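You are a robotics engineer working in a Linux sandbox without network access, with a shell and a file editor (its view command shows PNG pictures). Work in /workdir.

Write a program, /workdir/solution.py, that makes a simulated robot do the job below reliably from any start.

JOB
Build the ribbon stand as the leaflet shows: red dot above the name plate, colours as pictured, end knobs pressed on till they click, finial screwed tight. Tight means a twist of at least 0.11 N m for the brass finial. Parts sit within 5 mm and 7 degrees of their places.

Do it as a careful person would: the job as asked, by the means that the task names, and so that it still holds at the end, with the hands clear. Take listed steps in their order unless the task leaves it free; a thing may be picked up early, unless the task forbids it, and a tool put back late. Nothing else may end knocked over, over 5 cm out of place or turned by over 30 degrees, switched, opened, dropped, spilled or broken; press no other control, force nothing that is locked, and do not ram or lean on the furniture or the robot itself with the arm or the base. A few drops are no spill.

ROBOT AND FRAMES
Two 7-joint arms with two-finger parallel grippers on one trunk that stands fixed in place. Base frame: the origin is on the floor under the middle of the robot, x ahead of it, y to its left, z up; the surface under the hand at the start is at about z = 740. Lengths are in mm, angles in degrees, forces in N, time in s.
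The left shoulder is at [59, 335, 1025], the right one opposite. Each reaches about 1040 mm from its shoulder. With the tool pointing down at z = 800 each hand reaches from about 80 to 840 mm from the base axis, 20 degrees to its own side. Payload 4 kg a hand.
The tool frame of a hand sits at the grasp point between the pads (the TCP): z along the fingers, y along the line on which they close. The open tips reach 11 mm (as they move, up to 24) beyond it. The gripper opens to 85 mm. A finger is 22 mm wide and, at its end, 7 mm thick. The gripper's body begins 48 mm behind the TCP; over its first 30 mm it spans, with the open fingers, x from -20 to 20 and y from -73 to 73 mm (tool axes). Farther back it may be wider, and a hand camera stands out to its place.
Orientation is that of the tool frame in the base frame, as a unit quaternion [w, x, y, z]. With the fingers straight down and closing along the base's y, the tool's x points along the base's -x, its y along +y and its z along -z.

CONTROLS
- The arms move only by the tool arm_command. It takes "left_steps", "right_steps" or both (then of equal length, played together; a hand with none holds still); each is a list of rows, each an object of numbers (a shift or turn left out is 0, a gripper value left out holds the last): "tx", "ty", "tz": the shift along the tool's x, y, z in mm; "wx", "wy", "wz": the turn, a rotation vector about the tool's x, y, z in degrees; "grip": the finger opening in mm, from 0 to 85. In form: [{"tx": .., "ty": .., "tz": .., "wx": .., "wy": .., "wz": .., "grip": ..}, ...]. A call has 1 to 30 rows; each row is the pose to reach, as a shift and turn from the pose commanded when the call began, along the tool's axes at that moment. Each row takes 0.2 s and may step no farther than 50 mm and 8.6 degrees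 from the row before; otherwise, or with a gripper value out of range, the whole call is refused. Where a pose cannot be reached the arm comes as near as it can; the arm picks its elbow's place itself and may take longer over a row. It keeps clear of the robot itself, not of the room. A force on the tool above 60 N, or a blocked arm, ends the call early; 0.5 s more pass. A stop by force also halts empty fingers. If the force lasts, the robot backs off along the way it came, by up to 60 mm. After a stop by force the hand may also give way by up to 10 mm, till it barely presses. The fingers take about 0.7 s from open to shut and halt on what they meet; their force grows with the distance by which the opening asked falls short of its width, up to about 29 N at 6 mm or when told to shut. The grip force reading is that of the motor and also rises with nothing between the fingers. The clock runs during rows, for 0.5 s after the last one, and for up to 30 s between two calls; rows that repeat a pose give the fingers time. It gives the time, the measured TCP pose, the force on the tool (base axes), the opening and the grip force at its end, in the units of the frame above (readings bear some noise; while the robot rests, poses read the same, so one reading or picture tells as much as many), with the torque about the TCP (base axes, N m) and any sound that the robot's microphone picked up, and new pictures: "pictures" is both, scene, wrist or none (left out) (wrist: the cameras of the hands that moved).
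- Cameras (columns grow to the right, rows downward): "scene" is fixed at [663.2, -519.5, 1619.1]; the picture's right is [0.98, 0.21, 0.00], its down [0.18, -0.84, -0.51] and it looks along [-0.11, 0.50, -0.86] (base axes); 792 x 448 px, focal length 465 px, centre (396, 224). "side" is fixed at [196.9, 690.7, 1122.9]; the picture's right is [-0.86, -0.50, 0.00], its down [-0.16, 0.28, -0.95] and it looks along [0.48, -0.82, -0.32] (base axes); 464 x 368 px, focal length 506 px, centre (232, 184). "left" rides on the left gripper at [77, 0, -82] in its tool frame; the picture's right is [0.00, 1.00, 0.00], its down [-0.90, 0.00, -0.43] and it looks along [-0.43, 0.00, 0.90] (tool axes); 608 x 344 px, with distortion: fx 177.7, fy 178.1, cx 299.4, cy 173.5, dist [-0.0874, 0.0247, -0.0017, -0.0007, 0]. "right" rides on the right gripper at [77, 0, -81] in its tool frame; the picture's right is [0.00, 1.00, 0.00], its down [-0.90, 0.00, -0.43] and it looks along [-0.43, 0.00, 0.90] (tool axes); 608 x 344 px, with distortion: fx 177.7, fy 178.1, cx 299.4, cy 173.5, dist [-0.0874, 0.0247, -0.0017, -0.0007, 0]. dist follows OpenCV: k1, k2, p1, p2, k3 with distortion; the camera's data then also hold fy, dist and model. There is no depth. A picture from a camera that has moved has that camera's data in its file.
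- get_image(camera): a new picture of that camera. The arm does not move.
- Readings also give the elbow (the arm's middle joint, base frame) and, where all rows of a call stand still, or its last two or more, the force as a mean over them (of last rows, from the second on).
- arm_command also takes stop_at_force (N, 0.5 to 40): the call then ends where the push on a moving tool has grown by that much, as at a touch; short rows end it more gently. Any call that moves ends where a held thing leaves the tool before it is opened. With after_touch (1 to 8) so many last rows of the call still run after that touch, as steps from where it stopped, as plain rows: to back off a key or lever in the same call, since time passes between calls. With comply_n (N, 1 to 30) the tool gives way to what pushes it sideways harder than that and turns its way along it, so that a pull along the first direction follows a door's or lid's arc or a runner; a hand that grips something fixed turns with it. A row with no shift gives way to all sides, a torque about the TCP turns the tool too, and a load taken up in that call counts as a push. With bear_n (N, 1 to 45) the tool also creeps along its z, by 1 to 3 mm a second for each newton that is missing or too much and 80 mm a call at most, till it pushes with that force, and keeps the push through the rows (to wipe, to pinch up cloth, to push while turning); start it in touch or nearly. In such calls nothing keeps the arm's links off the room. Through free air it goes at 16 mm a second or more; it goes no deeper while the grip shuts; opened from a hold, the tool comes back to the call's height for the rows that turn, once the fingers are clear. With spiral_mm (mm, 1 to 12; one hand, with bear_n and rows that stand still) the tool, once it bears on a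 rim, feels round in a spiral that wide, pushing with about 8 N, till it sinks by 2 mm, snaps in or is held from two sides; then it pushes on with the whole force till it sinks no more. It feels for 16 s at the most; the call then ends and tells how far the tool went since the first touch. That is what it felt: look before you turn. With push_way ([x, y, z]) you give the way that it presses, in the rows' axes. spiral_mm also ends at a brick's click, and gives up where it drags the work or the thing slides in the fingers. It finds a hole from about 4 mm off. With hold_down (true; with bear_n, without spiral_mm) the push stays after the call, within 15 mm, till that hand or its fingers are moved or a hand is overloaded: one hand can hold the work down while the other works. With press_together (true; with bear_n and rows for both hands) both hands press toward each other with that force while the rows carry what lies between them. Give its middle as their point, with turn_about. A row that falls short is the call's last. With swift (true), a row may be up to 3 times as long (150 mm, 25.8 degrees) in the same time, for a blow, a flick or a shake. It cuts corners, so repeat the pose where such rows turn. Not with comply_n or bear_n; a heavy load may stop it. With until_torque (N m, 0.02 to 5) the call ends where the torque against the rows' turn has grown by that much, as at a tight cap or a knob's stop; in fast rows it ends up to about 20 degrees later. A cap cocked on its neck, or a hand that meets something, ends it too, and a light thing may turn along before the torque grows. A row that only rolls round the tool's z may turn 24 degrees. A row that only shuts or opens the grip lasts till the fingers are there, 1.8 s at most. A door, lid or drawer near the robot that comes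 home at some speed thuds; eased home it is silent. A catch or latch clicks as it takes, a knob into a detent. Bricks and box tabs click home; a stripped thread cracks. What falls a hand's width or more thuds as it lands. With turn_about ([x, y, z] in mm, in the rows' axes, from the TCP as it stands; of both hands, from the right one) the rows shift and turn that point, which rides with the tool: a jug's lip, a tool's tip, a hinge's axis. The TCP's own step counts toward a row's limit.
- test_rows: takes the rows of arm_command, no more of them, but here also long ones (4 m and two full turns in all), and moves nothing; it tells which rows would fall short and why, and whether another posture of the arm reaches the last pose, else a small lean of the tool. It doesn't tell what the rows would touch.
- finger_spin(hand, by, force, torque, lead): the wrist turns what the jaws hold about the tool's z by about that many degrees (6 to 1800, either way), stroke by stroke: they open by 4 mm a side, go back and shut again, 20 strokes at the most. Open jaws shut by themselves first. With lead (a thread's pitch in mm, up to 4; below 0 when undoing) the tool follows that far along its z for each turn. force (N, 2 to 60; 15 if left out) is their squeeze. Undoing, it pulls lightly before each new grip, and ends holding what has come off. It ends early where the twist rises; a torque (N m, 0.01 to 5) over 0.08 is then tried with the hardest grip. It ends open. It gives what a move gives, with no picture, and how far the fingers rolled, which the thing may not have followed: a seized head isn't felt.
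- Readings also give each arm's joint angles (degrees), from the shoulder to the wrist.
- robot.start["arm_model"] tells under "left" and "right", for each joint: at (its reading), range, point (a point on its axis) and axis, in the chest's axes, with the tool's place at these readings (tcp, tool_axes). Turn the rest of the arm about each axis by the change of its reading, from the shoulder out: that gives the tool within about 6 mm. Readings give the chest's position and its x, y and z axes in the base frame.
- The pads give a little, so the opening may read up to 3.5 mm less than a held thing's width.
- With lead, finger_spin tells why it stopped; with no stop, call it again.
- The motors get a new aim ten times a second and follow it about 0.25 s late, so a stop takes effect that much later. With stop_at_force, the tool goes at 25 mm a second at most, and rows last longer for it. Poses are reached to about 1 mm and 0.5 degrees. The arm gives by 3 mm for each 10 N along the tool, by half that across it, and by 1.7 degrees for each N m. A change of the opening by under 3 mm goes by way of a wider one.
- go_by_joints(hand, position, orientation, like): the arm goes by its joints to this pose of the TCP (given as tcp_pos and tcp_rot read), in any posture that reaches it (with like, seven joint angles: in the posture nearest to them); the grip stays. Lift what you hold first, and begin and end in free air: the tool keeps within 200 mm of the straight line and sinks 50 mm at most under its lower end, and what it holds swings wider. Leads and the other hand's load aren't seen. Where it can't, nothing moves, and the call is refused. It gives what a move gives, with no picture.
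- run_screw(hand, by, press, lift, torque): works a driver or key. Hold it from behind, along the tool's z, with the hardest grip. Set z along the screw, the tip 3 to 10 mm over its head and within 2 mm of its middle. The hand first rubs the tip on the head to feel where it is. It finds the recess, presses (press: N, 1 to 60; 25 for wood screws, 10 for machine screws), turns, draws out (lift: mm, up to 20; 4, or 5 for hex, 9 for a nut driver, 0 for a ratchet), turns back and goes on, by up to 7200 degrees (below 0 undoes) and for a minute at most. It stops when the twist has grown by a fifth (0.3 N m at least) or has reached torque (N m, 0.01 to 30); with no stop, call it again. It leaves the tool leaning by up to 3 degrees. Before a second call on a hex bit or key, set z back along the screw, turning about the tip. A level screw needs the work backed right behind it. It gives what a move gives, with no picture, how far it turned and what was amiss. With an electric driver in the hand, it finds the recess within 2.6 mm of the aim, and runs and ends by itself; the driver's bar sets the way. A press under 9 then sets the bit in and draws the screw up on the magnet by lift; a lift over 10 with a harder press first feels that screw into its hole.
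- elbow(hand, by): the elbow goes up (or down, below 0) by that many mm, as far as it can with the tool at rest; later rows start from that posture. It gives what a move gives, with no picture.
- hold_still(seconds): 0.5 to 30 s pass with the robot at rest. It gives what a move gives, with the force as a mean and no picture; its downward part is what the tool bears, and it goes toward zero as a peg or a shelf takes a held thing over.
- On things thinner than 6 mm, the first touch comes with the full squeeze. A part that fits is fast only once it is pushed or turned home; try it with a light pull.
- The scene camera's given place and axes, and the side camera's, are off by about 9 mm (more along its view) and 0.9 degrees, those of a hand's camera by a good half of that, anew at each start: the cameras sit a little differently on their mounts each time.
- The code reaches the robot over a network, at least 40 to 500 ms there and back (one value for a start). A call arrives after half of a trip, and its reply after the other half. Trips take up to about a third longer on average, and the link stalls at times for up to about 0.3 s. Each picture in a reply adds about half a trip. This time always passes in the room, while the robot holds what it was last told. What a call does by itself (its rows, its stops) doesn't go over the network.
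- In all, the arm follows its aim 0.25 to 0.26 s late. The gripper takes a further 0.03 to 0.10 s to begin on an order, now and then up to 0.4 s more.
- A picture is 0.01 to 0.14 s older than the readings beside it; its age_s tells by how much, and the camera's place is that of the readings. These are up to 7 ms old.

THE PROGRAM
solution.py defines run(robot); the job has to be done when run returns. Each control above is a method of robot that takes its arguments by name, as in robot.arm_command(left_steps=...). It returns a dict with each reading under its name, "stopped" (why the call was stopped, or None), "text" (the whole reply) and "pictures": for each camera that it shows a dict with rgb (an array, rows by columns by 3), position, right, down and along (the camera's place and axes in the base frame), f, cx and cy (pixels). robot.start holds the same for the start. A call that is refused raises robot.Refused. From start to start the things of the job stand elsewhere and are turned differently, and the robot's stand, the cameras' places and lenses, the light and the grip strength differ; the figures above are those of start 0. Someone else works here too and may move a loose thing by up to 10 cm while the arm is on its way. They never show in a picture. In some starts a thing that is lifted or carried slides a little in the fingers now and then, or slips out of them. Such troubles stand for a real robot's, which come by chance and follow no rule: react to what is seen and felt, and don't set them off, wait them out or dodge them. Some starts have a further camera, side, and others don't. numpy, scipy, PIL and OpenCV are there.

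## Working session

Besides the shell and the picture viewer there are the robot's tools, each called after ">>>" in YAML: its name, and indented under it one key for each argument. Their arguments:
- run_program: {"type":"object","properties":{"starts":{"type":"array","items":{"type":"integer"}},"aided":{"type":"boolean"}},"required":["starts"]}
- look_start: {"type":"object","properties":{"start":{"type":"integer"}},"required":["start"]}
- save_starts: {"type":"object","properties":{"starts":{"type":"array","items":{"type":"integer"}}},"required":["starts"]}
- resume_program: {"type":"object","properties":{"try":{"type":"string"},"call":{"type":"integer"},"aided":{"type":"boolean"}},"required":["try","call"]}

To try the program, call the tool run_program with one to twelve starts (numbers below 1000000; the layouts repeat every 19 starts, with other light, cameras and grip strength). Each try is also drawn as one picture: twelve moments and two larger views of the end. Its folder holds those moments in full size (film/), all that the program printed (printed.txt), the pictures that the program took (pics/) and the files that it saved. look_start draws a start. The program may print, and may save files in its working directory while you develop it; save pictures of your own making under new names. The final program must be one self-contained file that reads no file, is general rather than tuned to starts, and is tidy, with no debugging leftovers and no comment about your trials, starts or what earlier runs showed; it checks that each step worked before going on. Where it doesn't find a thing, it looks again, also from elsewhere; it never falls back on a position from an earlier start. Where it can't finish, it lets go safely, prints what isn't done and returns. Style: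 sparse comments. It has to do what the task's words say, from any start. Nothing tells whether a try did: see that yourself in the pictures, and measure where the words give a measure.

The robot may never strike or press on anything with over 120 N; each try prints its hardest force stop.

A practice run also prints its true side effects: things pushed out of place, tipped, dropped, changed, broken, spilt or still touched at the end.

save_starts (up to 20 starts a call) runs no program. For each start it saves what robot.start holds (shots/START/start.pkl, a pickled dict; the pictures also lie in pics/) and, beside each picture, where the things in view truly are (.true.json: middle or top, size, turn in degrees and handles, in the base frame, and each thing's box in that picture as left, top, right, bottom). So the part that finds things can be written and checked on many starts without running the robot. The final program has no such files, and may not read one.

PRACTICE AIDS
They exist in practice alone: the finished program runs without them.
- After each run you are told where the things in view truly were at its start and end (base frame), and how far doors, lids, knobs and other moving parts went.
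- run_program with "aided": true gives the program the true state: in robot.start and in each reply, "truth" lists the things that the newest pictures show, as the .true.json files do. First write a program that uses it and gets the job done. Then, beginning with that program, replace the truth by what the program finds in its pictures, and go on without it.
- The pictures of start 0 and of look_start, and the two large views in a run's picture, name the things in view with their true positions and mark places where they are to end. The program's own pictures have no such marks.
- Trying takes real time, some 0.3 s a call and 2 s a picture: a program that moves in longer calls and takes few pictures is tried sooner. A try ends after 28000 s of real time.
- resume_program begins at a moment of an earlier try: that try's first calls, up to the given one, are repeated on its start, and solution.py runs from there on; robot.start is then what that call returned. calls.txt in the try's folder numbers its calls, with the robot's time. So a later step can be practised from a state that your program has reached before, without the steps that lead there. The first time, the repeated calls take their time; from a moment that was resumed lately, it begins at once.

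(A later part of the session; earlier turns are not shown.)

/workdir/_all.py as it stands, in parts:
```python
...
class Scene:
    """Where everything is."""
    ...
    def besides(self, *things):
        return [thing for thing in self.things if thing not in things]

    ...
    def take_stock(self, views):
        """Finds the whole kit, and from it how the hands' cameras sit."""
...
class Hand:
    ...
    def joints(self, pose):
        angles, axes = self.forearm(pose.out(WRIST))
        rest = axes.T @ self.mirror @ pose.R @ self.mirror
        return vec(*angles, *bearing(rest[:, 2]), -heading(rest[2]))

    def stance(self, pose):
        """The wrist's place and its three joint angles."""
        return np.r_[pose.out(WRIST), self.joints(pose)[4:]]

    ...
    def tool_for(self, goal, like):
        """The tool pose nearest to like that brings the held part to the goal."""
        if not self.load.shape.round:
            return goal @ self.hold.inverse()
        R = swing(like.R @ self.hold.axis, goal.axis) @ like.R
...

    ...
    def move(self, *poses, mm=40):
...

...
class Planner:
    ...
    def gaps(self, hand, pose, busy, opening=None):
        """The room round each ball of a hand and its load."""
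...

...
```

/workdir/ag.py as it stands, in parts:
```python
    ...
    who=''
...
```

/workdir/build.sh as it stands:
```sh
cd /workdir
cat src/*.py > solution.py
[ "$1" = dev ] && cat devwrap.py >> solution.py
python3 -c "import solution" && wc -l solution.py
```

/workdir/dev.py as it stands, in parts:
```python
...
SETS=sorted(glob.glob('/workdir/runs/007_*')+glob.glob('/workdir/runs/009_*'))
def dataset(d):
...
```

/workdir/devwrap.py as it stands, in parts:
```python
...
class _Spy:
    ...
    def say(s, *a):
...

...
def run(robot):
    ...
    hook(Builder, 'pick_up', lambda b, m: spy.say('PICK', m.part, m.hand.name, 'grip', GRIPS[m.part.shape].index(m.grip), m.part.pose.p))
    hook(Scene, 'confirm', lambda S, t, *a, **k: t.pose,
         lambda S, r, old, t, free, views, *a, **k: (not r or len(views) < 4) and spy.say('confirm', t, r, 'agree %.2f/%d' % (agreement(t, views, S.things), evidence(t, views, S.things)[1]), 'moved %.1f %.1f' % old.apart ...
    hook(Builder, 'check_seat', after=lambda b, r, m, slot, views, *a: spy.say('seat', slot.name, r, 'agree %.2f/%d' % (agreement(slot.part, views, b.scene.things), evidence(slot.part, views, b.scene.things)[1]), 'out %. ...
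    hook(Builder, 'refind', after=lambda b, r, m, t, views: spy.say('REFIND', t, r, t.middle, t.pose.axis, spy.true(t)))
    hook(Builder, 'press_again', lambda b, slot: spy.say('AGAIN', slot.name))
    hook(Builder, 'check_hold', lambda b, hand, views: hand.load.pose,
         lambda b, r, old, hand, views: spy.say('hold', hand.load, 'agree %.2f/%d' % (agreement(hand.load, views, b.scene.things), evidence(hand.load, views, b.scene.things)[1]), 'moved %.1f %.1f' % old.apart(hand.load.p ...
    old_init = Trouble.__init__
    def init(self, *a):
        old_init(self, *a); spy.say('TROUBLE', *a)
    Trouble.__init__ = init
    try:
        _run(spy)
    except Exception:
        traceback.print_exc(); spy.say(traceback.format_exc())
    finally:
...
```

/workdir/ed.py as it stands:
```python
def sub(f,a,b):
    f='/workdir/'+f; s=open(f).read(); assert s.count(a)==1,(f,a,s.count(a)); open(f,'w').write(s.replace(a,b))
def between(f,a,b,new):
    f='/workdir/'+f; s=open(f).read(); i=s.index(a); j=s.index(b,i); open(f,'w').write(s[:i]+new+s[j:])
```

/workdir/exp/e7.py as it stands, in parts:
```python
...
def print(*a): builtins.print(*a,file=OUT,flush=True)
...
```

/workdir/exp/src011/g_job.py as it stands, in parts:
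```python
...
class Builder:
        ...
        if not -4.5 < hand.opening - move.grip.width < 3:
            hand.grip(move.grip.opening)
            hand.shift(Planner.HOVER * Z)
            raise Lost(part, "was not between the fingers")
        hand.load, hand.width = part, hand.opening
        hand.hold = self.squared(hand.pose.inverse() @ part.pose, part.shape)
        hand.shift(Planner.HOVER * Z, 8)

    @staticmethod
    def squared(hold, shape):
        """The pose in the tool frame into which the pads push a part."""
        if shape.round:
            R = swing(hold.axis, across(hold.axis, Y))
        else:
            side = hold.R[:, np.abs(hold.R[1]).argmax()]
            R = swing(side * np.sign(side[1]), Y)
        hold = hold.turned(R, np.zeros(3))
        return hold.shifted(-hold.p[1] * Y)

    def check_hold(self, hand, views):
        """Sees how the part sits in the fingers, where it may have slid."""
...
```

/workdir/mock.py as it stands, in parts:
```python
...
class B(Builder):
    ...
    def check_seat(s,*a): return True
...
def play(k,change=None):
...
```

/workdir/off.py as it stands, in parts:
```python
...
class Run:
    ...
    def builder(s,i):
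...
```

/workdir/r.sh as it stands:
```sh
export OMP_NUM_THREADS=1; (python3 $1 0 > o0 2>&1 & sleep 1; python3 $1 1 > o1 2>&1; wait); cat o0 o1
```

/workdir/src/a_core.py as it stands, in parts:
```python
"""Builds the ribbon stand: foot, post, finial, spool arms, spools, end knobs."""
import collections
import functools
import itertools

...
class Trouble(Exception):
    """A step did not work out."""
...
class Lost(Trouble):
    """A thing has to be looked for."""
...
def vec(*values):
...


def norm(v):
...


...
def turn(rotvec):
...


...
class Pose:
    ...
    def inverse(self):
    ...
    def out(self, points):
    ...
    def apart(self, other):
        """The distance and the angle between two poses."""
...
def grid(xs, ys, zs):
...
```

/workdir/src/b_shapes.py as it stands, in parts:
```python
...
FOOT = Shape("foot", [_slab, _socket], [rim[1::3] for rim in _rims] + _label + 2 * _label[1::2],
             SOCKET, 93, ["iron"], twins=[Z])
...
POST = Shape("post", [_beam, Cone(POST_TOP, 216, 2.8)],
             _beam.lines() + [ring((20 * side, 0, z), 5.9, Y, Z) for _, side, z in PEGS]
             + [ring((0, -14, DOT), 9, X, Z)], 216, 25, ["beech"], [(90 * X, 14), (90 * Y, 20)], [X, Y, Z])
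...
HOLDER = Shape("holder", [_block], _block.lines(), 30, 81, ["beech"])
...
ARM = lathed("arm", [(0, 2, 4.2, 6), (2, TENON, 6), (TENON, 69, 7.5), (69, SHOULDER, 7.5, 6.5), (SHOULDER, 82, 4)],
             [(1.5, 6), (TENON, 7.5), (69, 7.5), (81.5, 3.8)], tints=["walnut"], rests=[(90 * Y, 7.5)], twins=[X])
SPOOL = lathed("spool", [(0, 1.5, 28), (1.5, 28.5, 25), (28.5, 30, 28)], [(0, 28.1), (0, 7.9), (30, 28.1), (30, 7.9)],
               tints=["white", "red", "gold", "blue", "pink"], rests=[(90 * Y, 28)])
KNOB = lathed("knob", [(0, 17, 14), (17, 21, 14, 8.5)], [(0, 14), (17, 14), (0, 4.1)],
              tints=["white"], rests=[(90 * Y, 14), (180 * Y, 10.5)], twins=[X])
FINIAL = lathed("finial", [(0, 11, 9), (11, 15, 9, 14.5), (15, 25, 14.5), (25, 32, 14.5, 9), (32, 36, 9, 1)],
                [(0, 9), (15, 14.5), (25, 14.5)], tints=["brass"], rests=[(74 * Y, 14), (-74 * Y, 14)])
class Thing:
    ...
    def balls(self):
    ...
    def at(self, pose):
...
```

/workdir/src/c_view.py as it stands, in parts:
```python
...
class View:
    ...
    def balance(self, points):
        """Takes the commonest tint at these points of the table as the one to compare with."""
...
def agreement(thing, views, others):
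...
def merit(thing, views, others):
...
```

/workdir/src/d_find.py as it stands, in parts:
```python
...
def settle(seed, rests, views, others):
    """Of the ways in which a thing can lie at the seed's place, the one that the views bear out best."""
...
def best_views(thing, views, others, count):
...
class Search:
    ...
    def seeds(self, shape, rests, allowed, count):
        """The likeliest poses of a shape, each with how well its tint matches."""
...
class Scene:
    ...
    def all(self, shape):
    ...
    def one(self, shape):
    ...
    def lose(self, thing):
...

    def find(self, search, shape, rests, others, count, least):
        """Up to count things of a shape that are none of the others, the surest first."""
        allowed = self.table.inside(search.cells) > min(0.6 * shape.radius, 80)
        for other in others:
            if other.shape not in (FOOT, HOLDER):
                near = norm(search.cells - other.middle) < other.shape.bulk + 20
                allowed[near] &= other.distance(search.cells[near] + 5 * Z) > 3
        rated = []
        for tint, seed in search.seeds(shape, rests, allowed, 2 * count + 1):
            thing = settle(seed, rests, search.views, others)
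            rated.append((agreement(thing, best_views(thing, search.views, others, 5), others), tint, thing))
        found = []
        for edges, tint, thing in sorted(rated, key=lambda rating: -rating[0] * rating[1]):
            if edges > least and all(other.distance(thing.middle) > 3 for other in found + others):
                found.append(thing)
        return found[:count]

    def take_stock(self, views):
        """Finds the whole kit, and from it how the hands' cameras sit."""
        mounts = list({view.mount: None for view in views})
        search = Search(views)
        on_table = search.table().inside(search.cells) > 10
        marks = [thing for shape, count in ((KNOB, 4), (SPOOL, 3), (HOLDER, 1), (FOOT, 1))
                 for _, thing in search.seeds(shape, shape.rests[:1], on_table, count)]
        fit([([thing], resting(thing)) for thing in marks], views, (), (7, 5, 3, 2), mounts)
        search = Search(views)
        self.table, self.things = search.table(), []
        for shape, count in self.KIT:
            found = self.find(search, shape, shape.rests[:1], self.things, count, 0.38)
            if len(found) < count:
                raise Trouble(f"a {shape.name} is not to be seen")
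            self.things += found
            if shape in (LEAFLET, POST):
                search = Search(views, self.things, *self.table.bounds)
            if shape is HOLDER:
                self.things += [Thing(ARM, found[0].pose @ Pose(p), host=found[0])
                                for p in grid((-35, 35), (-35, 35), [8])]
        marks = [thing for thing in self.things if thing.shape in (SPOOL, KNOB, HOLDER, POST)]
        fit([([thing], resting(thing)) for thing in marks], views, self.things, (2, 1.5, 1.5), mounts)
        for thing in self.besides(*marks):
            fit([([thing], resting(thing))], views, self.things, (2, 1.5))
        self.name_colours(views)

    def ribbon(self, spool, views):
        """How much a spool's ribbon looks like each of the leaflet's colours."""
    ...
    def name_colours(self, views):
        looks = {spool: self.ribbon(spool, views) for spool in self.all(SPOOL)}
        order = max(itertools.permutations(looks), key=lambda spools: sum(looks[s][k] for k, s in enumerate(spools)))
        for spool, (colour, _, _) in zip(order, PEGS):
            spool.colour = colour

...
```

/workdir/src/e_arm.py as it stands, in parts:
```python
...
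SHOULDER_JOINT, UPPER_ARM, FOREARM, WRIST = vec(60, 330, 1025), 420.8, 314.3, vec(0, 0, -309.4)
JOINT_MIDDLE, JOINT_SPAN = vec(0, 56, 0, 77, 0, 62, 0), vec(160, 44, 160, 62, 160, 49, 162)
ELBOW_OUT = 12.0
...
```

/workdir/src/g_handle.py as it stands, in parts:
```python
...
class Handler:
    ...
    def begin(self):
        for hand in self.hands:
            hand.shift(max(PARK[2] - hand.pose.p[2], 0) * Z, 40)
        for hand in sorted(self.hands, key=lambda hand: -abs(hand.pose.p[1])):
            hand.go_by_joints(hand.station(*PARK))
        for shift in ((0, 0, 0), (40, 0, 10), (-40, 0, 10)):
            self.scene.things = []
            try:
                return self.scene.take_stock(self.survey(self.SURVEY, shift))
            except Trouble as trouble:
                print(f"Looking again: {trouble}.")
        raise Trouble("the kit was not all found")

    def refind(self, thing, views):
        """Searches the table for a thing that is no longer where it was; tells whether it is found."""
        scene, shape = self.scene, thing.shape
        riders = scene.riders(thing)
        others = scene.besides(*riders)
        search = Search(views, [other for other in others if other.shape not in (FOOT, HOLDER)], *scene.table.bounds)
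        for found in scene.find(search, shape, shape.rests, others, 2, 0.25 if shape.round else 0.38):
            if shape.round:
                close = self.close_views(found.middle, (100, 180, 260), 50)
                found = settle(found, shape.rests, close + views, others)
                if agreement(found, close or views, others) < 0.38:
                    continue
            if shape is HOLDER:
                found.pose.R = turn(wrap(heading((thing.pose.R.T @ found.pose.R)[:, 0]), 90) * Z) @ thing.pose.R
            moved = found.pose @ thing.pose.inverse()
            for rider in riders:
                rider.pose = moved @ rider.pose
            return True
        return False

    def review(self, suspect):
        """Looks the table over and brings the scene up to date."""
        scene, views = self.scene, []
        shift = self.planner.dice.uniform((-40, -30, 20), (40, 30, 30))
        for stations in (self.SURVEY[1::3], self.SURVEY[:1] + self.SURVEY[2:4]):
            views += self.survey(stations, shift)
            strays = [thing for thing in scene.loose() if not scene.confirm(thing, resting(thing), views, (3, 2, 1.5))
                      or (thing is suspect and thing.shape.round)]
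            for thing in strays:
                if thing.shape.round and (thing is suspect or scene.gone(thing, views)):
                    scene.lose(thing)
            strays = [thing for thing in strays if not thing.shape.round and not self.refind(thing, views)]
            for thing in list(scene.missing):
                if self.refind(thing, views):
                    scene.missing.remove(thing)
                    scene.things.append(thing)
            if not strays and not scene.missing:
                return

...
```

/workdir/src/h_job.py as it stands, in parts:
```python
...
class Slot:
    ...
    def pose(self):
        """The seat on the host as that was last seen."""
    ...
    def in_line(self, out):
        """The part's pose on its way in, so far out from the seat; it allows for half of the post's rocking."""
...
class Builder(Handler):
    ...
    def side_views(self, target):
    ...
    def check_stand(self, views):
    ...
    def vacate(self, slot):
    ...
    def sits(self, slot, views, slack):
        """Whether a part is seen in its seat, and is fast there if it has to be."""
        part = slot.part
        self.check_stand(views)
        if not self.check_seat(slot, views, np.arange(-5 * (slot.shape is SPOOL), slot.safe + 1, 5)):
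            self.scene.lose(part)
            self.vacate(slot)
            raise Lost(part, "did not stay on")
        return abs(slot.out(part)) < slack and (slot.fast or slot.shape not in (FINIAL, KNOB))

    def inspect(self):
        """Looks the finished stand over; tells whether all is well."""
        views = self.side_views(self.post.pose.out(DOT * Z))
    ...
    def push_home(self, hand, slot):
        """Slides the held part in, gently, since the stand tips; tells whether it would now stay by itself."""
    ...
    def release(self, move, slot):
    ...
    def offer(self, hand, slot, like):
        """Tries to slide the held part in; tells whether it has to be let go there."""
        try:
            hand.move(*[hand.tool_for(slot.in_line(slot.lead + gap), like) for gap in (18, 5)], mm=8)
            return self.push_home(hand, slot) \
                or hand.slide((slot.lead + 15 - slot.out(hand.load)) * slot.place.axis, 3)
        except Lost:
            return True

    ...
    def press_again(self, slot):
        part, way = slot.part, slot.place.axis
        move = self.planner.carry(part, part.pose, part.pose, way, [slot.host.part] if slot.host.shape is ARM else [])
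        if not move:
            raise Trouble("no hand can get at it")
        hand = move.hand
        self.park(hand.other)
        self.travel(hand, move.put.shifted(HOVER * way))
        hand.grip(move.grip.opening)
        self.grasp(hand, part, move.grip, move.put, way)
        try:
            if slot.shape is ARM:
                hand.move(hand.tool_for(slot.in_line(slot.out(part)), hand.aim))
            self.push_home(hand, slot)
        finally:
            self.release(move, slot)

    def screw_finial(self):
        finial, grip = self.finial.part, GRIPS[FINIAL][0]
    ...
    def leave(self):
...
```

```bash
cd /workdir && python3 - <<'E'
from ed import *
sub('src/a_core.py','import collections\n','import collections\nimport contextlib\n')
sub('src/h_job.py','''        try:
            if slot.shape is ARM:
                hand.move(hand.tool_for(slot.in_line(slot.out(part)), hand.aim))
            self.push_home(hand, slot)
        finally:
            self.release(move, slot)
''','''        with contextlib.suppress(Trouble):
            if slot.shape is ARM:
                hand.move(hand.tool_for(slot.in_line(slot.out(part)), hand.aim))
            self.push_home(hand, slot)
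        self.release(move, slot)
''')
sub('src/h_job.py','''        part = slot.part
        self.check_stand(views)
        if not self.check_seat(slot, views, np.arange(-5 * (slot.shape is SPOOL), slot.safe + 1, 5)):
            self.scene.lose(part)
            self.vacate(slot)
            raise Lost(part, "did not stay on")
        return abs(slot.out(part)) < slack and (slot.fast or slot.shape not in (FINIAL, KNOB))
''','''        part = slot.part
        for again in (False, True):
            views = self.side_views(part.middle) if again else views
            self.check_stand(views)
            if self.check_seat(slot, views, np.arange(-5 * (slot.shape is SPOOL), slot.safe + 1, 5)):
                return abs(slot.out(part)) < slack and (slot.fast or slot.shape not in (FINIAL, KNOB))
        self.scene.lose(part)
        self.vacate(slot)
        raise Lost(part, "did not stay on")
''')
sub('src/h_job.py','''    except Trouble as trouble:
        print(f"Stopped: {trouble}.")
    finally:
        builder.leave()
''','''    except Exception as error:
        print(f"Stopped: {error}.")
    builder.leave()
''')
sub('src/h_job.py','        except Lost:\n','        except Dropped:\n')
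sub('src/b_shapes.py','_page = ','HOLES = [Pose(place) for place in grid((-35, 35), (-35, 35), [8])]\n_page = ')
sub('src/d_find.py','''[Thing(ARM, found[0].pose @ Pose(p), host=found[0])
                                for p in grid((-35, 35), (-35, 35), [8])]''','self.arms_in(found[0])')
sub('src/d_find.py','''        rated = []
        for tint, seed in search.seeds(shape, rests, allowed, 2 * count + 1):
            thing = settle(seed, rests, search.views, others)
            rated.append((agreement(thing, best_views(thing, search.views, others, 5), others), tint, thing))
''','''        options = [(tint, settle(seed, rests, search.views, others))
                   for tint, seed in search.seeds(shape, rests, allowed, 2 * count + 1)]
        if shape is ARM:
            options += [(0.3, arm) for arm in self.arms_in(self.one(HOLDER))]
        rated = [(agreement(thing, best_views(thing, search.views, others, 5), others), tint, thing)
                 for tint, thing in options]
''')
sub('src/d_find.py','''    def find(self''','''    @staticmethod
    def arms_in(holder):
        return [Thing(ARM, holder.pose @ hole, host=holder) for hole in HOLES]

    def find(self''')
sub('src/g_handle.py','''                found = settle(found, shape.rests, close + views, others)
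''','''                found = found if found.host else settle(found, shape.rests, close + views, others)
''')
sub('src/g_handle.py','''            moved = found.pose @ thing.pose.inverse()
''','''            thing.host, moved = found.host, found.pose @ thing.pose.inverse()
''')
sub('src/g_handle.py','''            for thing in list(scene.missing):
                if self.refind(thing, views):
                    scene.missing.remove(thing)
                    scene.things.append(thing)
''','''            mixed_up = sum(thing.shape is SPOOL for thing in scene.missing) > 1
            for thing in list(scene.missing):
                if self.refind(thing, views):
                    scene.missing.remove(thing)
                    scene.things.append(thing)
            if mixed_up:
                scene.name_colours(views)
''')
sub('src/d_find.py','''        looks = {spool: self.ribbon(spool, views) for spool in self.all(SPOOL)}
''','''        looks = {spool: self.ribbon(spool, views if spool in self.things else [])
                 for spool in self.things + self.missing if spool.shape is SPOOL}
''')
sub('devwrap.py',"    old_init = Trouble.__init__","""    old_build = Builder.build
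    def build(b):
        try: old_build(b)
        except Exception:
            traceback.print_exc(); spy.say('CRASH', traceback.format_exc()); raise
    Builder.build = build
    old_init = Trouble.__init__""")
E
cat > t.py <<'E'
from mock import *
import traceback
old=Handler.travel
def tr(s,hand,goal):
    try: old(s,hand,goal)
    except Trouble:
        print([f.name for f in traceback.extract_stack()][-4:-1],hand.name)
        for p in(hand.aim,goal): print(p.p,p.axis,hand.stance(p),hand.joints(p),s.planner.gaps(hand,p,hand.other.balls()).min())
        print(hand.other.pose.p,hand.other.pose.axis); raise
Handler.travel=tr
play(12)
E
python3 t.py | cut -c1-250
```

```text
['mount', 'watch', 'watch'] left
[ 390.  470. 1110.] [ 0. -0. -1.] [ 390.    470.   1419.4     8.06   86.29  103.53] [-69.4    9.74 -55.73  88.22   8.06  86.29 103.53] 60.0
[ 305.95  194.57 1008.92] [ 0.21 -0.49 -0.85] [ 241.82  345.11 1271.51  -29.21   47.25  111.75] [-145.29   14.1  -149.48  133.42  -29.21   47.25  111.75] 44.56274133073772
[ 440.29  116.66 1023.84] [-0. -0. -1.]
At the finial: the left hand has no clear way.
['review', 'survey', 'look_from'] left
[ 390.  470. 1110.] [ 0. -0. -1.] [ 390.    470.   1419.4     8.06   86.29  103.53] [-69.4    9.74 -55.73  88.22   8.06  86.29 103.53] 60.0
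[ 481.48  198.71 1078.84] [ 0.42 -0.   -0.91] [ 350.73  198.71 1359.25   25.83   55.28  -42.73] [-45.61   8.42 -78.77 103.64  25.83  55.28 -42.73] 60.0
[ 390. -470. 1110.] [ 0. -0. -1.]
At the finial: the left hand has no clear way.
['review', 'survey', 'look_from'] right
[ 390. -470. 1110.] [ 0. -0. -1.] [ 390.   -470.   1419.4     8.06   86.29  103.53] [-69.4    9.74 -55.73  88.22   8.06  86.29 103.53] 34.99993896484375
[ 460.02 -197.23 1071.21] [ 0.42  0.   -0.91] [ 329.26 -197.23 1351.63   26.89   54.52  -45.85] [-58.99   8.11 -94.09 107.39  26.89  54.52 -45.85] 60.0
[ 390.  470. 1110.] [ 0. -0. -1.]
At the finial: the right hand has no clear way.
12 OK cpu 19 sim 855 calls 259 pics 93 Lpo0 Rfi0 v Rfi0 Rar0 Lar0 Rar0 Lar0 Lsp1 Rsp0 Lsp0 Rsp0 Lkn0 Rkn0 Lkn0 Rkn0
```

```bash
cd /workdir && python3 - <<'E'
from ed import *
sub('src/e_arm.py','vec(0, 56, 0, 77, 0, 62, 0), vec(160, 44, 160','vec(0, 52, 0, 77, 0, 62, 0), vec(160, 48, 160')
E
sh r.sh mock.py | cut -c1-200; cat > t.py <<'E'
from dev import *
for d in SETS[int(sys.argv[1])::2]:
    V,T,m,lf=dataset(d); S=Scene(); t0=time.process_time()
    for v in V: S.balance(v)
    try: S.take_stock(V)
    except Trouble as e: print(d,e); continue
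    errs=[]
    for t in T:
        f=min(S.all(t.shape),key=lambda f:norm(f.middle-t.middle)); errs.append(norm(f.middle-t.middle))
        if t.colour!=f.colour or (t.shape in(FOOT,POST) and f.pose.apart(t.pose)[1]>4): print('BAD',t)
    mg=[]
    for sh in(FOOT,POST):
        t=S.one(sh); o=S.besides(t); vs=best_views(t,V,o,8); tw=t.at(t.pose@Pose(R=turn(180*Z))); mg.append(merit(t,vs,o)-merit(tw,vs,o))
    L=np.array([S.ribbon(s,V) for s in S.all(SPOOL)]); sc=sorted(L[list(p),range(4)].sum() for p in itertools.permutations(range(4)))
    print(d[-2:],'max %.1f'%max(errs),'margins',np.round(mg),'%.2f'%(sc[-1]-sc[-2]),'cpu %.0f'%(time.process_time()-t0))
E
sh r.sh t.py
```

```text
0 OK cpu 12 sim 760 calls 241 pics 87 Rfo3 v(597,-40,-90) Lpo0 Rfi0 Rar0 Lar0 Rar0 Lar0 Lsp0 Rsp0 Lsp0 Rsp0 Lkn0 Rkn0 Lkn0 Rkn0
2 OK cpu 13 sim 725 calls 229 pics 84 Lpo0 Rfi0 Lar0 Rar0 Lar0 Rar0 Rsp0 Lsp0 Rsp0 Lsp0 Rkn0 Lkn0 Rkn0 Lkn0
4 OK cpu 13 sim 752 calls 241 pics 87 Lfo3 v(579,35,-90) Lpo0 Lfi0 Rar0 Lar0 Rar0 Lar0 Lsp0 Rsp0 Lsp0 Rsp0 Lkn0 Rkn0 Lkn0 Rkn0
6 OK cpu 14 sim 776 calls 247 pics 87 Lfo0 v(506,15,90) Lpo0 Lfi0 Lar0 Rar0 Lar0 Rar0 Rsp0 Lsp0 Rsp0 Lsp0 Rkn0 Lkn0 Rkn0 Lkn0
8 OK cpu 15 sim 758 calls 233 pics 84 Rpo0 Rfi0 Lar0 Rar1 Lar0 Rar1 Rsp1 Lsp0 Rsp1 Lsp0 Rkn3 Lkn0 Rkn3 Lkn0
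10 OK cpu 13 sim 764 calls 246 pics 87 Lfo2 v(546,25,90) Lpo0 Rfi0 Lar0 Rar0 Lar0 Rar0 Rsp0 Lsp0 Rsp0 Lsp0 Rkn0 Lkn0 Rkn0 Lkn0
12 OK cpu 12 sim 744 calls 234 pics 84 Lpo0 Rfi0 Rar0 Lar0 Rar0 Lar0 Lsp1 Rsp0 Lsp0 Rsp0 Lkn0 Rkn0 Lkn0 Rkn0
14 OK cpu 10 sim 769 calls 239 pics 84 Lpo0 Rfi0 Lar0 Rar0 Lar1 Rar0 Rsp0 Lsp1 Rsp0 Lsp0 Rkn0 Lkn0 Rkn0 Lkn0
16 OK cpu 10 sim 730 calls 229 pics 84 Lpo3 Rfi0 Lar0 Rar0 Lar0 Rar0 Rsp0 Lsp0 Rsp0 Lsp0 Rkn0 Lkn0 Rkn0 Lkn0
1 OK cpu 10 sim 765 calls 244 pics 87 Lfo0 v(518,65,90) Lpo0 Rfi0 Lar0 Rar0 Lar1 Rar0 Rsp0 Lsp1 Rsp0 Lsp0 Rkn0 Lkn0 Rkn0 Lkn0
3 OK cpu 14 sim 733 calls 229 pics 84 Rpo0 Rfi0 Lar0 Rar0 Lar0 Rar0 Rsp0 Rsp3 w55 Rsp0 Lsp0 Rkn0 Lkn0 Rkn0 Lkn0
5 OK cpu 14 sim 785 calls 247 pics 87 Lfo0 v(487,16,-90) Rpo0 Lfi0 Rar0 Lar0 Rar0 Lar0 Lsp0 Rsp0 Lsp0 Rsp0 Lkn0 Rkn0 Lkn0 Rkn0
7 OK cpu 14 sim 752 calls 239 pics 87 Lfo0 v(581,112,-90) Lpo0 Lfi1 Rar0 Lar0 Rar0 Lar0 Lsp0 Rsp0 Lsp0 Rsp0 Lkn0 Rkn0 Lkn0 Rkn0
9 OK cpu 13 sim 736 calls 232 pics 84 Lpo0 Lfi1 Rar0 Lar0 Rar0 Lar0 Lsp0 Rsp0 Lsp0 Rsp0 Lkn0 Rkn0 Lkn0 Rkn0
11 OK cpu 11 sim 737 calls 234 pics 84 Lpo0 Lfi1 Lar0 Rar0 Lar0 Rar0 Rsp0 Lsp0 Rsp0 Lsp0 Rkn0 Lkn0 Rkn0 Lkn0
13 OK cpu 13 sim 760 calls 241 pics 87 Lfo0 v(562,71,-90) Lpo2 Rfi0 Rar0 Lar0 Rar0 Lar0 Lsp0 Rsp0 Lsp0 Rsp0 Lkn0 Rkn0 Lkn0 Rkn0
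15 OK cpu 11 sim 771 calls 245 pics 87 Rfo0 v(493,-43,-90) Lpo0 Rfi1 Rar0 Lar0 Rar0 Lar0 Lsp0 Rsp0 Lsp0 Rsp0 Lkn0 Rkn0 Lkn0 Rkn0
17 OK cpu 9 sim 760 calls 243 pics 87 Lfo2 v(595,44,90) Lpo0 Lfi0 Lar0 Rar0 Lar0 Rar0 Rsp0 Lsp0 Rsp0 Lsp0 Rkn0 Lkn0 Rkn0 Lkn0
12 max 2.0 margins [790.  90.] 1.29 cpu 7
21 max 1.0 margins [604. 215.] 1.06 cpu 6
24 max 1.2 margins [698. 179.] 1.17 cpu 7
38 max 1.1 margins [741. 295.] 0.99 cpu 7
44 max 1.8 margins [713. 186.] 0.94 cpu 7
47 max 1.2 margins [794. 233.] 0.86 cpu 7
49 max 1.3 margins [730. 242.] 0.88 cpu 7
52 max 1.8 margins [702. 237.] 1.08 cpu 7
54 max 1.1 margins [615. 190.] 1.19 cpu 7
20 max 0.8 margins [614. 181.] 1.16 cpu 7
22 max 1.0 margins [773. 219.] 1.01 cpu 6
27 max 1.1 margins [814. 207.] 0.92 cpu 6
42 max 1.7 margins [738.  98.] 1.13 cpu 7
45 max 0.9 margins [705. 208.] 1.26 cpu 7
48 max 1.4 margins [709.  81.] 1.12 cpu 7
51 max 1.3 margins [690. 209.] 1.31 cpu 7
53 max 1.5 margins [653. 309.] 0.79 cpu 7
55 max 1.1 margins [624. 262.] 1.23 cpu 7
```

```bash
cd /workdir && ls src
sh build.sh dev && grep -c truth src/*.py
```

```text
a_core.py
b_shapes.py
c_view.py
d_find.py
e_arm.py
f_plan.py
g_handle.py
h_job.py
1838 solution.py
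src/a_core.py:0
src/b_shapes.py:0
src/c_view.py:0
src/d_find.py:0
src/e_arm.py:0
src/f_plan.py:0
src/g_handle.py:0
src/h_job.py:0
```

>>> run_program:
  starts: [6,14,18,2,5,8]
  aided: true

```text
start 6: the program ran to its end; ended at 1100 s after 397 calls; force stops 0; side effects: none; picture: runs/013_start6/film.png
truly, at the start (base frame, mm): iron foot middle [467.0, 35.0, 761.0], turned 1.0 degrees; wooden post middle [539.0, 374.0, 848.0], turned 86.0 degrees; spool arm middle [381.0, 321.0, 789.0], turned -85.0 degrees; small red ribbon spool middle [448.0, -204.0, 755.0], turned 101.0 degrees; spool arm middle [387.0, 252.0, 789.0], turned -85.0 degrees; small gold ribbon spool middle [619.0, -21.0, 755.0], turned -74.0 degrees; spool arm middle [450.0, 328.0, 789.0], turned -85.0 degrees; small blue ribbon spool middle [652.0, -166.0, 755.0], turned -142.0 degrees; spool arm middle [457.0, 258.0, 789.0], turned -85.0 degrees; small pink ribbon spool middle [586.0, -342.0, 755.0], turned -142.0 degrees; brass finial middle [478.0, -120.0, 758.0], turned -97.0 degrees; end knob middle [392.0, 410.0, 750.0], turned -165.0 degrees; end knob middle [623.0, 209.0, 750.0], turned -100.0 degrees; end knob middle [459.0, 126.0, 750.0], turned -87.0 degrees; end knob middle [528.0, -116.0, 750.0], turned -179.0 degrees; arm holder middle [419.0, 290.0, 755.0], turned -85.0 degrees
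truly, at the end (base frame, mm): iron foot middle [507.0, 13.0, 761.0], turned 90.0 degrees; wooden post middle [507.0, 13.0, 860.0], turned 90.0 degrees; spool arm middle [507.0, 44.0, 933.0], turned -170.0 degrees; small red ribbon spool middle [507.0, -27.0, 818.0], turned 174.0 degrees; spool arm middle [507.0, -18.0, 897.0], turned -179.0 degrees; small gold ribbon spool middle [507.0, 53.0, 854.0], turned -179.0 degrees; spool arm middle [507.0, 44.0, 855.0], turned -10.0 degrees; small blue ribbon spool middle [507.0, -27.0, 896.0], turned -2.0 degrees; spool arm middle [507.0, -18.0, 819.0], turned -9.0 degrees; small pink ribbon spool middle [507.0, 53.0, 932.0], turned 0.0 degrees; brass finial middle [507.0, 13.0, 975.0], turned 144.0 degrees; end knob middle [507.0, 86.0, 854.0], turned 0.0 degrees; end knob middle [507.0, 86.0, 932.0], turned -4.0 degrees; end knob middle [508.0, -60.0, 896.0], turned 173.0 degrees; end knob middle [508.0, -60.0, 818.0], turned 1.0 degrees; arm holder middle [418.0, 290.0, 755.0], turned -84.0 degrees
The ribbon stand is built.
calls 397 clock 1100 cpu 41

start 14: the program ran to its end; ended at 1313 s after 463 calls; force stops 0; side effects: none; picture: runs/013_start14/film.png
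truly, at the start (base frame, mm): iron foot middle [447.0, 47.0, 761.0], turned 105.0 degrees; wooden post middle [590.0, 286.0, 848.0], turned -84.0 degrees; spool arm middle [325.0, 254.0, 789.0], turned -72.0 degrees; small red ribbon spool middle [302.0, -320.0, 755.0], turned -1.0 degrees; spool arm middle [346.0, 188.0, 789.0], turned -72.0 degrees; small gold ribbon spool middle [540.0, -438.0, 755.0], turned -174.0 degrees; spool arm middle [391.0, 276.0, 789.0], turned -72.0 degrees; small blue ribbon spool middle [428.0, -130.0, 755.0], turned -125.0 degrees; spool arm middle [413.0, 209.0, 789.0], turned -72.0 degrees; small pink ribbon spool middle [460.0, -236.0, 755.0], turned -174.0 degrees; brass finial middle [366.0, -335.0, 758.0], turned 171.0 degrees; end knob middle [256.0, 172.0, 750.0], turned 36.0 degrees; end knob middle [332.0, 125.0, 750.0], turned -20.0 degrees; end knob middle [274.0, 58.0, 750.0], turned -132.0 degrees; end knob middle [341.0, -165.0, 750.0], turned 104.0 degrees; arm holder middle [369.0, 232.0, 755.0], turned -72.0 degrees
truly, at the end (base frame, mm): iron foot middle [447.0, 47.0, 761.0], turned 105.0 degrees; wooden post middle [447.0, 47.0, 860.0], turned 105.0 degrees; spool arm middle [439.0, 77.0, 933.0], turned -166.0 degrees; small red ribbon spool middle [457.0, 8.0, 818.0], turned -162.0 degrees; spool arm middle [455.0, 17.0, 897.0], turned -165.0 degrees; small gold ribbon spool middle [437.0, 85.0, 854.0], turned 15.0 degrees; spool arm middle [439.0, 77.0, 855.0], turned -164.0 degrees; small blue ribbon spool middle [457.0, 9.0, 896.0], turned 13.0 degrees; spool arm middle [455.0, 17.0, 819.0], turned -165.0 degrees; small pink ribbon spool middle [437.0, 85.0, 932.0], turned 13.0 degrees; brass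 finial middle [447.0, 47.0, 975.0], turned -69.0 degrees; end knob middle [428.0, 117.0, 854.0], turned 20.0 degrees; end knob middle [429.0, 117.0, 932.0], turned -166.0 degrees; end knob middle [465.0, -23.0, 896.0], turned 14.0 degrees; end knob middle [466.0, -23.0, 818.0], turned 13.0 degrees; arm holder middle [369.0, 230.0, 755.0], turned -72.0 degrees
At the knob for the red spool: the knob slipped out of the fingers.
The ribbon stand is built.
calls 463 clock 1313 cpu 73

start 18: the program ran to its end; ended at 1403 s after 495 calls; force stops 0; side effects: none; picture: runs/013_start18/film.png
truly, at the start (base frame, mm): iron foot middle [516.0, -42.0, 761.0], turned 14.0 degrees; wooden post middle [742.0, 270.0, 848.0], turned 80.0 degrees; spool arm middle [488.0, 204.0, 789.0], turned -55.0 degrees; small red ribbon spool middle [812.0, -364.0, 755.0], turned 51.0 degrees; spool arm middle [528.0, 146.0, 789.0], turned -55.0 degrees; small gold ribbon spool middle [444.0, -433.0, 755.0], turned 175.0 degrees; spool arm middle [545.0, 244.0, 789.0], turned -55.0 degrees; small blue ribbon spool middle [695.0, -212.0, 755.0], turned -159.0 degrees; spool arm middle [585.0, 187.0, 789.0], turned -55.0 degrees; small pink ribbon spool middle [629.0, -380.0, 755.0], turned 27.0 degrees; brass finial middle [484.0, -185.0, 758.0], turned -139.0 degrees; end knob middle [689.0, 81.0, 750.0], turned 148.0 degrees; end knob middle [393.0, 43.0, 750.0], turned -71.0 degrees; end knob middle [389.0, -137.0, 750.0], turned -162.0 degrees; end knob middle [665.0, -133.0, 750.0], turned 94.0 degrees; arm holder middle [536.0, 195.0, 755.0], turned -55.0 degrees
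truly, at the end (base frame, mm): iron foot middle [515.0, -21.0, 761.0], turned 90.0 degrees; wooden post middle [515.0, -20.0, 860.0], turned 90.0 degrees; spool arm middle [515.0, 11.0, 933.0], turned -180.0 degrees; small red ribbon spool middle [514.0, -61.0, 818.0], turned 1.0 degrees; spool arm middle [515.0, -52.0, 897.0], turned 178.0 degrees; small gold ribbon spool middle [515.0, 20.0, 854.0], turned 0.0 degrees; spool arm middle [515.0, 11.0, 855.0], turned -170.0 degrees; small blue ribbon spool middle [514.0, -60.0, 896.0], turned -2.0 degrees; spool arm middle [515.0, -52.0, 819.0], turned -178.0 degrees; small pink ribbon spool middle [515.0, 21.0, 932.0], turned -179.0 degrees; brass finial middle [515.0, -20.0, 975.0], turned -4.0 degrees; end knob middle [515.0, 52.0, 932.0], turned 2.0 degrees; end knob middle [515.0, 52.0, 854.0], turned -177.0 degrees; end knob middle [514.0, -94.0, 818.0], turned 0.0 degrees; end knob middle [514.0, -93.0, 896.0], turned 5.0 degrees
At the red spool: the red spool is not where it was.
The ribbon stand is built.
calls 495 clock 1403 cpu 73

start 2: the program ran to its end; ended at 2100 s after 736 calls; force stops 0; side effects: ribbon knob on the floor; picture: runs/013_start2/film.png
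truly, at the start (base frame, mm): iron foot middle [603.0, -36.0, 761.0], turned 91.0 degrees; wooden post middle [575.0, 101.0, 848.0], turned -35.0 degrees; spool arm middle [418.0, 216.0, 789.0], turned -73.0 degrees; small red ribbon spool middle [402.0, -317.0, 755.0], turned -75.0 degrees; spool arm middle [439.0, 149.0, 789.0], turned -73.0 degrees; small gold ribbon spool middle [531.0, -197.0, 755.0], turned 114.0 degrees; spool arm middle [485.0, 237.0, 789.0], turned -73.0 degrees; small blue ribbon spool middle [661.0, -235.0, 755.0], turned -105.0 degrees; spool arm middle [506.0, 170.0, 789.0], turned -73.0 degrees; small pink ribbon spool middle [632.0, -322.0, 755.0], turned 78.0 degrees; brass finial middle [620.0, -161.0, 758.0], turned -152.0 degrees; end knob middle [641.0, 115.0, 750.0], turned -115.0 degrees; end knob middle [439.0, 17.0, 750.0], turned -62.0 degrees; end knob middle [359.0, -52.0, 750.0], turned -121.0 degrees; end knob middle [482.0, -39.0, 750.0], turned 106.0 degrees; arm holder middle [462.0, 193.0, 755.0], turned -73.0 degrees
truly, at the end (base frame, mm): iron foot middle [603.0, -36.0, 761.0], turned 91.0 degrees; wooden post middle [603.0, -36.0, 860.0], turned 90.0 degrees; spool arm middle [603.0, -5.0, 933.0], turned -10.0 degrees; small red ribbon spool middle [603.0, -76.0, 818.0], turned -81.0 degrees; spool arm middle [603.0, -67.0, 897.0], turned -170.0 degrees; small gold ribbon spool middle [603.0, 4.0, 854.0], turned 177.0 degrees; spool arm middle [603.0, -5.0, 855.0], turned -10.0 degrees; small blue ribbon spool middle [603.0, -76.0, 896.0], turned -154.0 degrees; spool arm middle [603.0, -67.0, 819.0], turned -10.0 degrees; small pink ribbon spool middle [603.0, 3.0, 932.0], turned 178.0 degrees; brass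 finial middle [603.0, -36.0, 975.0], turned -180.0 degrees; end knob middle [603.0, 37.0, 854.0], turned -2.0 degrees; end knob middle [603.0, -109.0, 818.0], turned -171.0 degrees; end knob middle [-677.0, -584.0, 14.0], turned 112.0 degrees; end knob middle [602.0, -109.0, 896.0], turned 2.0 degrees
At the knob for the red spool: the knob slipped out of the fingers.
At the knob for the red spool: the knob slipped out of the fingers.
At the knob for the pink spool: no such part is to be seen.
At the knob for the pink spool: no such part is to be seen.
At the knob for the pink spool: no such part is to be seen.
At the knob for the pink spool: no such part is to be seen.
At the knob for the pink spool: no such part is to be seen.
At the knob for the pink spool: no such part is to be seen.
At the knob for the pink spool: no such part is to be seen.
At the knob for the pink spool: no such part is to be seen.
Not done: knob for the pink spool.
calls 736 clock 2100 cpu 111

start 5: the program ran to its end; ended at 1804 s after 615 calls; force stops 0; side effects: none; picture: runs/013_start5/film.png
truly, at the start (base frame, mm): iron foot middle [467.0, -5.0, 761.0], turned -3.0 degrees; wooden post middle [624.0, -1.0, 848.0], turned 158.0 degrees; spool arm middle [306.0, 192.0, 789.0], turned -74.0 degrees; small red ribbon spool middle [440.0, -199.0, 755.0], turned -148.0 degrees; spool arm middle [324.0, 125.0, 789.0], turned -74.0 degrees; small gold ribbon spool middle [573.0, -383.0, 755.0], turned 145.0 degrees; spool arm middle [373.0, 211.0, 789.0], turned -74.0 degrees; small blue ribbon spool middle [529.0, -116.0, 755.0], turned -85.0 degrees; spool arm middle [392.0, 144.0, 789.0], turned -74.0 degrees; small pink ribbon spool middle [363.0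, -320.0, 755.0], turned -9.0 degrees; brass finial middle [334.0, -81.0, 758.0], turned -121.0 degrees; end knob middle [462.0, 156.0, 750.0], turned 127.0 degrees; end knob middle [334.0, 43.0, 750.0], turned -73.0 degrees; end knob middle [329.0, -12.0, 750.0], turned -90.0 degrees; end knob middle [404.0, -106.0, 750.0], turned -104.0 degrees; arm holder middle [349.0, 168.0, 755.0], turned -74.0 degrees
truly, at the end (base frame, mm): iron foot middle [487.0, 16.0, 761.0], turned -90.0 degrees; wooden post middle [487.0, 16.0, 860.0], turned -90.0 degrees; spool arm middle [488.0, 47.0, 897.0], turned -180.0 degrees; small red ribbon spool middle [440.0, -199.0, 755.0], turned -148.0 degrees; spool arm middle [488.0, -16.0, 933.0], turned -180.0 degrees; small gold ribbon spool middle [573.0, -383.0, 755.0], turned 145.0 degrees; spool arm middle [487.0, -16.0, 855.0], turned -9.0 degrees; small blue ribbon spool middle [529.0, -116.0, 755.0], turned -85.0 degrees; spool arm middle [456.0, -337.0, 748.0], turned -135.0 degrees; small pink ribbon spool middle [363.0, -320.0, 755.0], turned -9.0 degrees; brass finial middle [487.0, 16.0, 975.0], turned -135.0 degrees; end knob middle [462.0, 156.0, 750.0], turned 127.0 degrees; end knob middle [334.0, 43.0, 750.0], turned -73.0 degrees; end knob middle [329.0, -12.0, 750.0], turned -90.0 degrees; end knob middle [404.0, -106.0, 750.0], turned -104.0 degrees
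At the arm for the gold spool: the arm slipped out of the fingers.
At the arm for the red spool: no such part is to be seen.
At the arm for the red spool: no such part is to be seen.
At the arm for the red spool: no such part is to be seen.
At the arm for the red spool: no such part is to be seen.
At the arm for the red spool: no such part is to be seen.
At the arm for the red spool: no such part is to be seen.
At the arm for the red spool: no such part is to be seen.
At the arm for the red spool: no such part is to be seen.
Not done: arm for the red spool, red spool, gold spool, blue spool, pink spool, knob for the red spool, knob for the gold spool, knob for the blue spool, knob for the pink spool.
calls 615 clock 1804 cpu 83

start 8: the program ran to its end; ended at 1230 s after 399 calls; force stops 0; side effects: none; picture: runs/013_start8/film.png
truly, at the start (base frame, mm): iron foot middle [432.0, -142.0, 761.0], turned 80.0 degrees; wooden post middle [357.0, 140.0, 848.0], turned 30.0 degrees; spool arm middle [455.0, 316.0, 789.0], turned -57.0 degrees; small red ribbon spool middle [561.0, -117.0, 755.0], turned 152.0 degrees; spool arm middle [493.0, 257.0, 789.0], turned -57.0 degrees; small gold ribbon spool middle [598.0, -344.0, 755.0], turned -174.0 degrees; spool arm middle [514.0, 354.0, 789.0], turned -57.0 degrees; small blue ribbon spool middle [590.0, -11.0, 755.0], turned 100.0 degrees; spool arm middle [552.0, 296.0, 789.0], turned -57.0 degrees; small pink ribbon spool middle [387.0, -340.0, 755.0], turned 147.0 degrees; brass finial middle [547.0, -258.0, 758.0], turned -102.0 degrees; end knob middle [361.0, 200.0, 750.0], turned 84.0 degrees; end knob middle [542.0, 63.0, 750.0], turned 25.0 degrees; end knob middle [491.0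, 128.0, 750.0], turned -69.0 degrees; end knob middle [430.0, 8.0, 750.0], turned 95.0 degrees; arm holder middle [504.0, 306.0, 755.0], turned -57.0 degrees
truly, at the end (base frame, mm): iron foot middle [432.0, -143.0, 761.0], turned 80.0 degrees; wooden post middle [432.0, -142.0, 860.0], turned 80.0 degrees; spool arm middle [437.0, -112.0, 933.0], turned -19.0 degrees; small red ribbon spool middle [425.0, -183.0, 818.0], turned -4.0 degrees; spool arm middle [427.0, -173.0, 897.0], turned -20.0 degrees; small gold ribbon spool middle [439.0, -102.0, 854.0], turned -9.0 degrees; spool arm middle [437.0, -112.0, 855.0], turned -19.0 degrees; small blue ribbon spool middle [425.0, -183.0, 896.0], turned 164.0 degrees; spool arm middle [427.0, -174.0, 819.0], turned 180.0 degrees; small pink ribbon spool middle [439.0, -102.0, 932.0], turned 152.0 degrees; brass finial middle [432.0, -142.0, 975.0], turned 24.0 degrees; end knob middle [444.0, -71.0, 854.0], turned -5.0 degrees; end knob middle [420.0, -214.0, 896.0], turned 171.0 degrees; end knob middle [444.0, -71.0, 932.0], turned 176.0 degrees; end knob middle [420.0, -215.0, 818.0], turned -12.0 degrees; arm holder middle [504.0, 306.0, 755.0], turned -57.0 degrees
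The ribbon stand is built.
calls 399 clock 1230 cpu 48
```

```bash
cd /workdir && cat > slips.py <<'E'
import pickle,glob,sys,numpy as np,re
for p in sys.argv[1].split(','):
  for d in sorted(glob.glob('runs/%s_*'%p)):
    L=open(d+'/dev.txt').read().split('\n'); calls=None
    for k,l in enumerate(L):
        if 'slipped' in l:
            calls=calls or pickle.load(open(d+'/log.pkl','rb'))[0]
            n=int(l.split()[0]); what=l.split(' slipped')[0].split()[-1]; nm={'arm':'spool arm','spool':'ribbon spool'}.get(what,what)
            c=calls[n-1]; h='left' if 'left_steps' in c[1] else 'right'; p=np.array(c[2][h+'_tcp_pos'])
            prev=[x for x in L[:k] if re.match(r' *%d '%n,x)][0].split()
            print(d[5:],what,prev[3],'tcp',p.round(),'rows',len(c[1].get(h+'_steps',[])),(c[2]['stopped'] or '')[:18])
            old={tuple(t['centre']) for cc in calls[:n-1] for t in cc[2].get('truth') or [] if nm in t['name']}; tr=[]
            for cc in calls[n-1:n+25]:
                for t in cc[2].get('truth') or []:
                    if nm in t['name'] and min(np.linalg.norm(np.array(t['centre'])-o) for o in old)>8:
                        old.add(tuple(t['centre'])); tr.append('%.0fs %s t%d'%(cc[2]['clock']-c[2]['clock'],list(map(int,t['centre'])),t['tilt']))
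            print('    ',' | '.join(tr[:6]))
E
python3 slips.py 010,011,012,013; grep -E "REFIND|AGAIN" runs/013*/dev.txt | cut -c6-170 | awk '!(/False/ && c++>5)'
```

```text
010_start2 finial move<travel<insert tcp [ 617. -164.  958.] rows 15 stopped in row 8 (
     0s [650, -151, 755] t74
011_start5 spool move<shift<pick_up tcp [ 364. -324.  821.] rows 11 stopped in row 10 
     
012_start0 post move<travel<insert tcp [ 672.  129. 1001.] rows 16 stopped in row 9 (
     0s [622, 352, 754] t90 | 52s [622, 351, 817] t90 | 58s [410, -5, 915] t0
013_start14 knob move<travel<mount tcp [ 370. -141.  834.] rows 30 stopped in row 11 
     0s [317, -140, 754] t90 | 57s [317, -139, 817] t90
013_start2 knob move<travel<mount tcp [ 518. -150.  873.] rows 30 stopped in row 24 
     0s [-468, -501, 50] t144 | 5s [-677, -584, 14] t90
013_start2 knob move<travel<mount tcp [ 581. -203.  855.] rows 30 stopped in row 18 
     0s [543, -180, 750] t180
013_start5 arm move<travel<mount tcp [ 326. -169.  912.] rows 30 stopped in row 27 
     0s [456, -337, 748] t90
013_start14/dev.txt: 278  844.2 REFIND knob True [ 316.7 -140.1  754.3] [ 0.8 -0.6  0. ] ERR [-0.3 -0.1  0.3] yaw 55.0/-52.3 tilt 90/88.9
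013_start14/dev.txt: 295  875.8 AGAIN knob for the red spool
013_start18/dev.txt: 202  669.3 REFIND red spool True [ 883.4 -412.4  755. ] [0. 0. 1.] ERR [-0.6  0.6  0. ] yaw 51.0/0.0 tilt 0/0.0
013_start18/dev.txt: 305  933.0 AGAIN knob for the red spool
013_start18/dev.txt: 407 1188.0 AGAIN knob for the blue spool
013_start18/dev.txt: 442 1271.3 AGAIN knob for the pink spool
013_start2/dev.txt: 119  460.4 AGAIN arm for the blue spool
013_start2/dev.txt: 159  553.9 AGAIN arm for the gold spool
013_start2/dev.txt: 201  661.1 AGAIN arm for the red spool
013_start2/dev.txt: 338 1023.5 REFIND knob False [ 512.1 -135.7  861.9] [ 0.6 -0.8  0.4] ERR [ 30.1 -96.7 111.9] yaw 106.0/-141.1 tilt 0/69.1
013_start2/dev.txt: 355 1070.8 REFIND knob False [ 512.1 -135.7  861.9] [ 0.6 -0.8  0.4] ERR [ 30.1 -96.7 111.9] yaw 106.0/-141.1 tilt 0/69.1
013_start2/dev.txt: 381 1140.8 REFIND knob True [ 543.5 -180.1  750.5] [ 0.  0. -1.] ERR [ 0.5 -0.1  0.5] yaw 78.0/180.0 tilt 180/180.0
013_start2/dev.txt: 388 1162.7 REFIND knob False [ 578.5 -193.2  840.5] [ 0.4 -0.4  0.8] ERR [ 35.5 -13.2  90.5] yaw 78.0/-72.3 tilt 180/37.9
013_start2/dev.txt: 404 1207.3 REFIND knob False [ 578.5 -193.2  840.5] [ 0.4 -0.4  0.8] ERR [ 35.5 -13.2  90.5] yaw 78.0/-72.3 tilt 180/37.9
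013_start2/dev.txt: 498 1443.2 REFIND knob False [ 578.5 -193.2  840.5] [ 0.4 -0.4  0.8] ERR [-24.5 -84.2  22.5] yaw -171.0/-72.3 tilt 92/37.9
013_start2/dev.txt: 522 1508.0 REFIND knob False [ 578.5 -193.2  840.5] [ 0.4 -0.4  0.8] ERR [-24.5 -84.2  22.5] yaw -171.0/-72.3 tilt 92/37.9
013_start5/dev.txt: 115  445.7 AGAIN arm for the pink spool
013_start6/dev.txt: 150  513.8 AGAIN arm for the gold spool
013_start6/dev.txt: 349  990.0 AGAIN knob for the blue spool
013_start8/dev.txt: 137  519.0 AGAIN arm for the gold spool
013_start8/dev.txt: 380 1171.4 AGAIN knob for the pink spool
```

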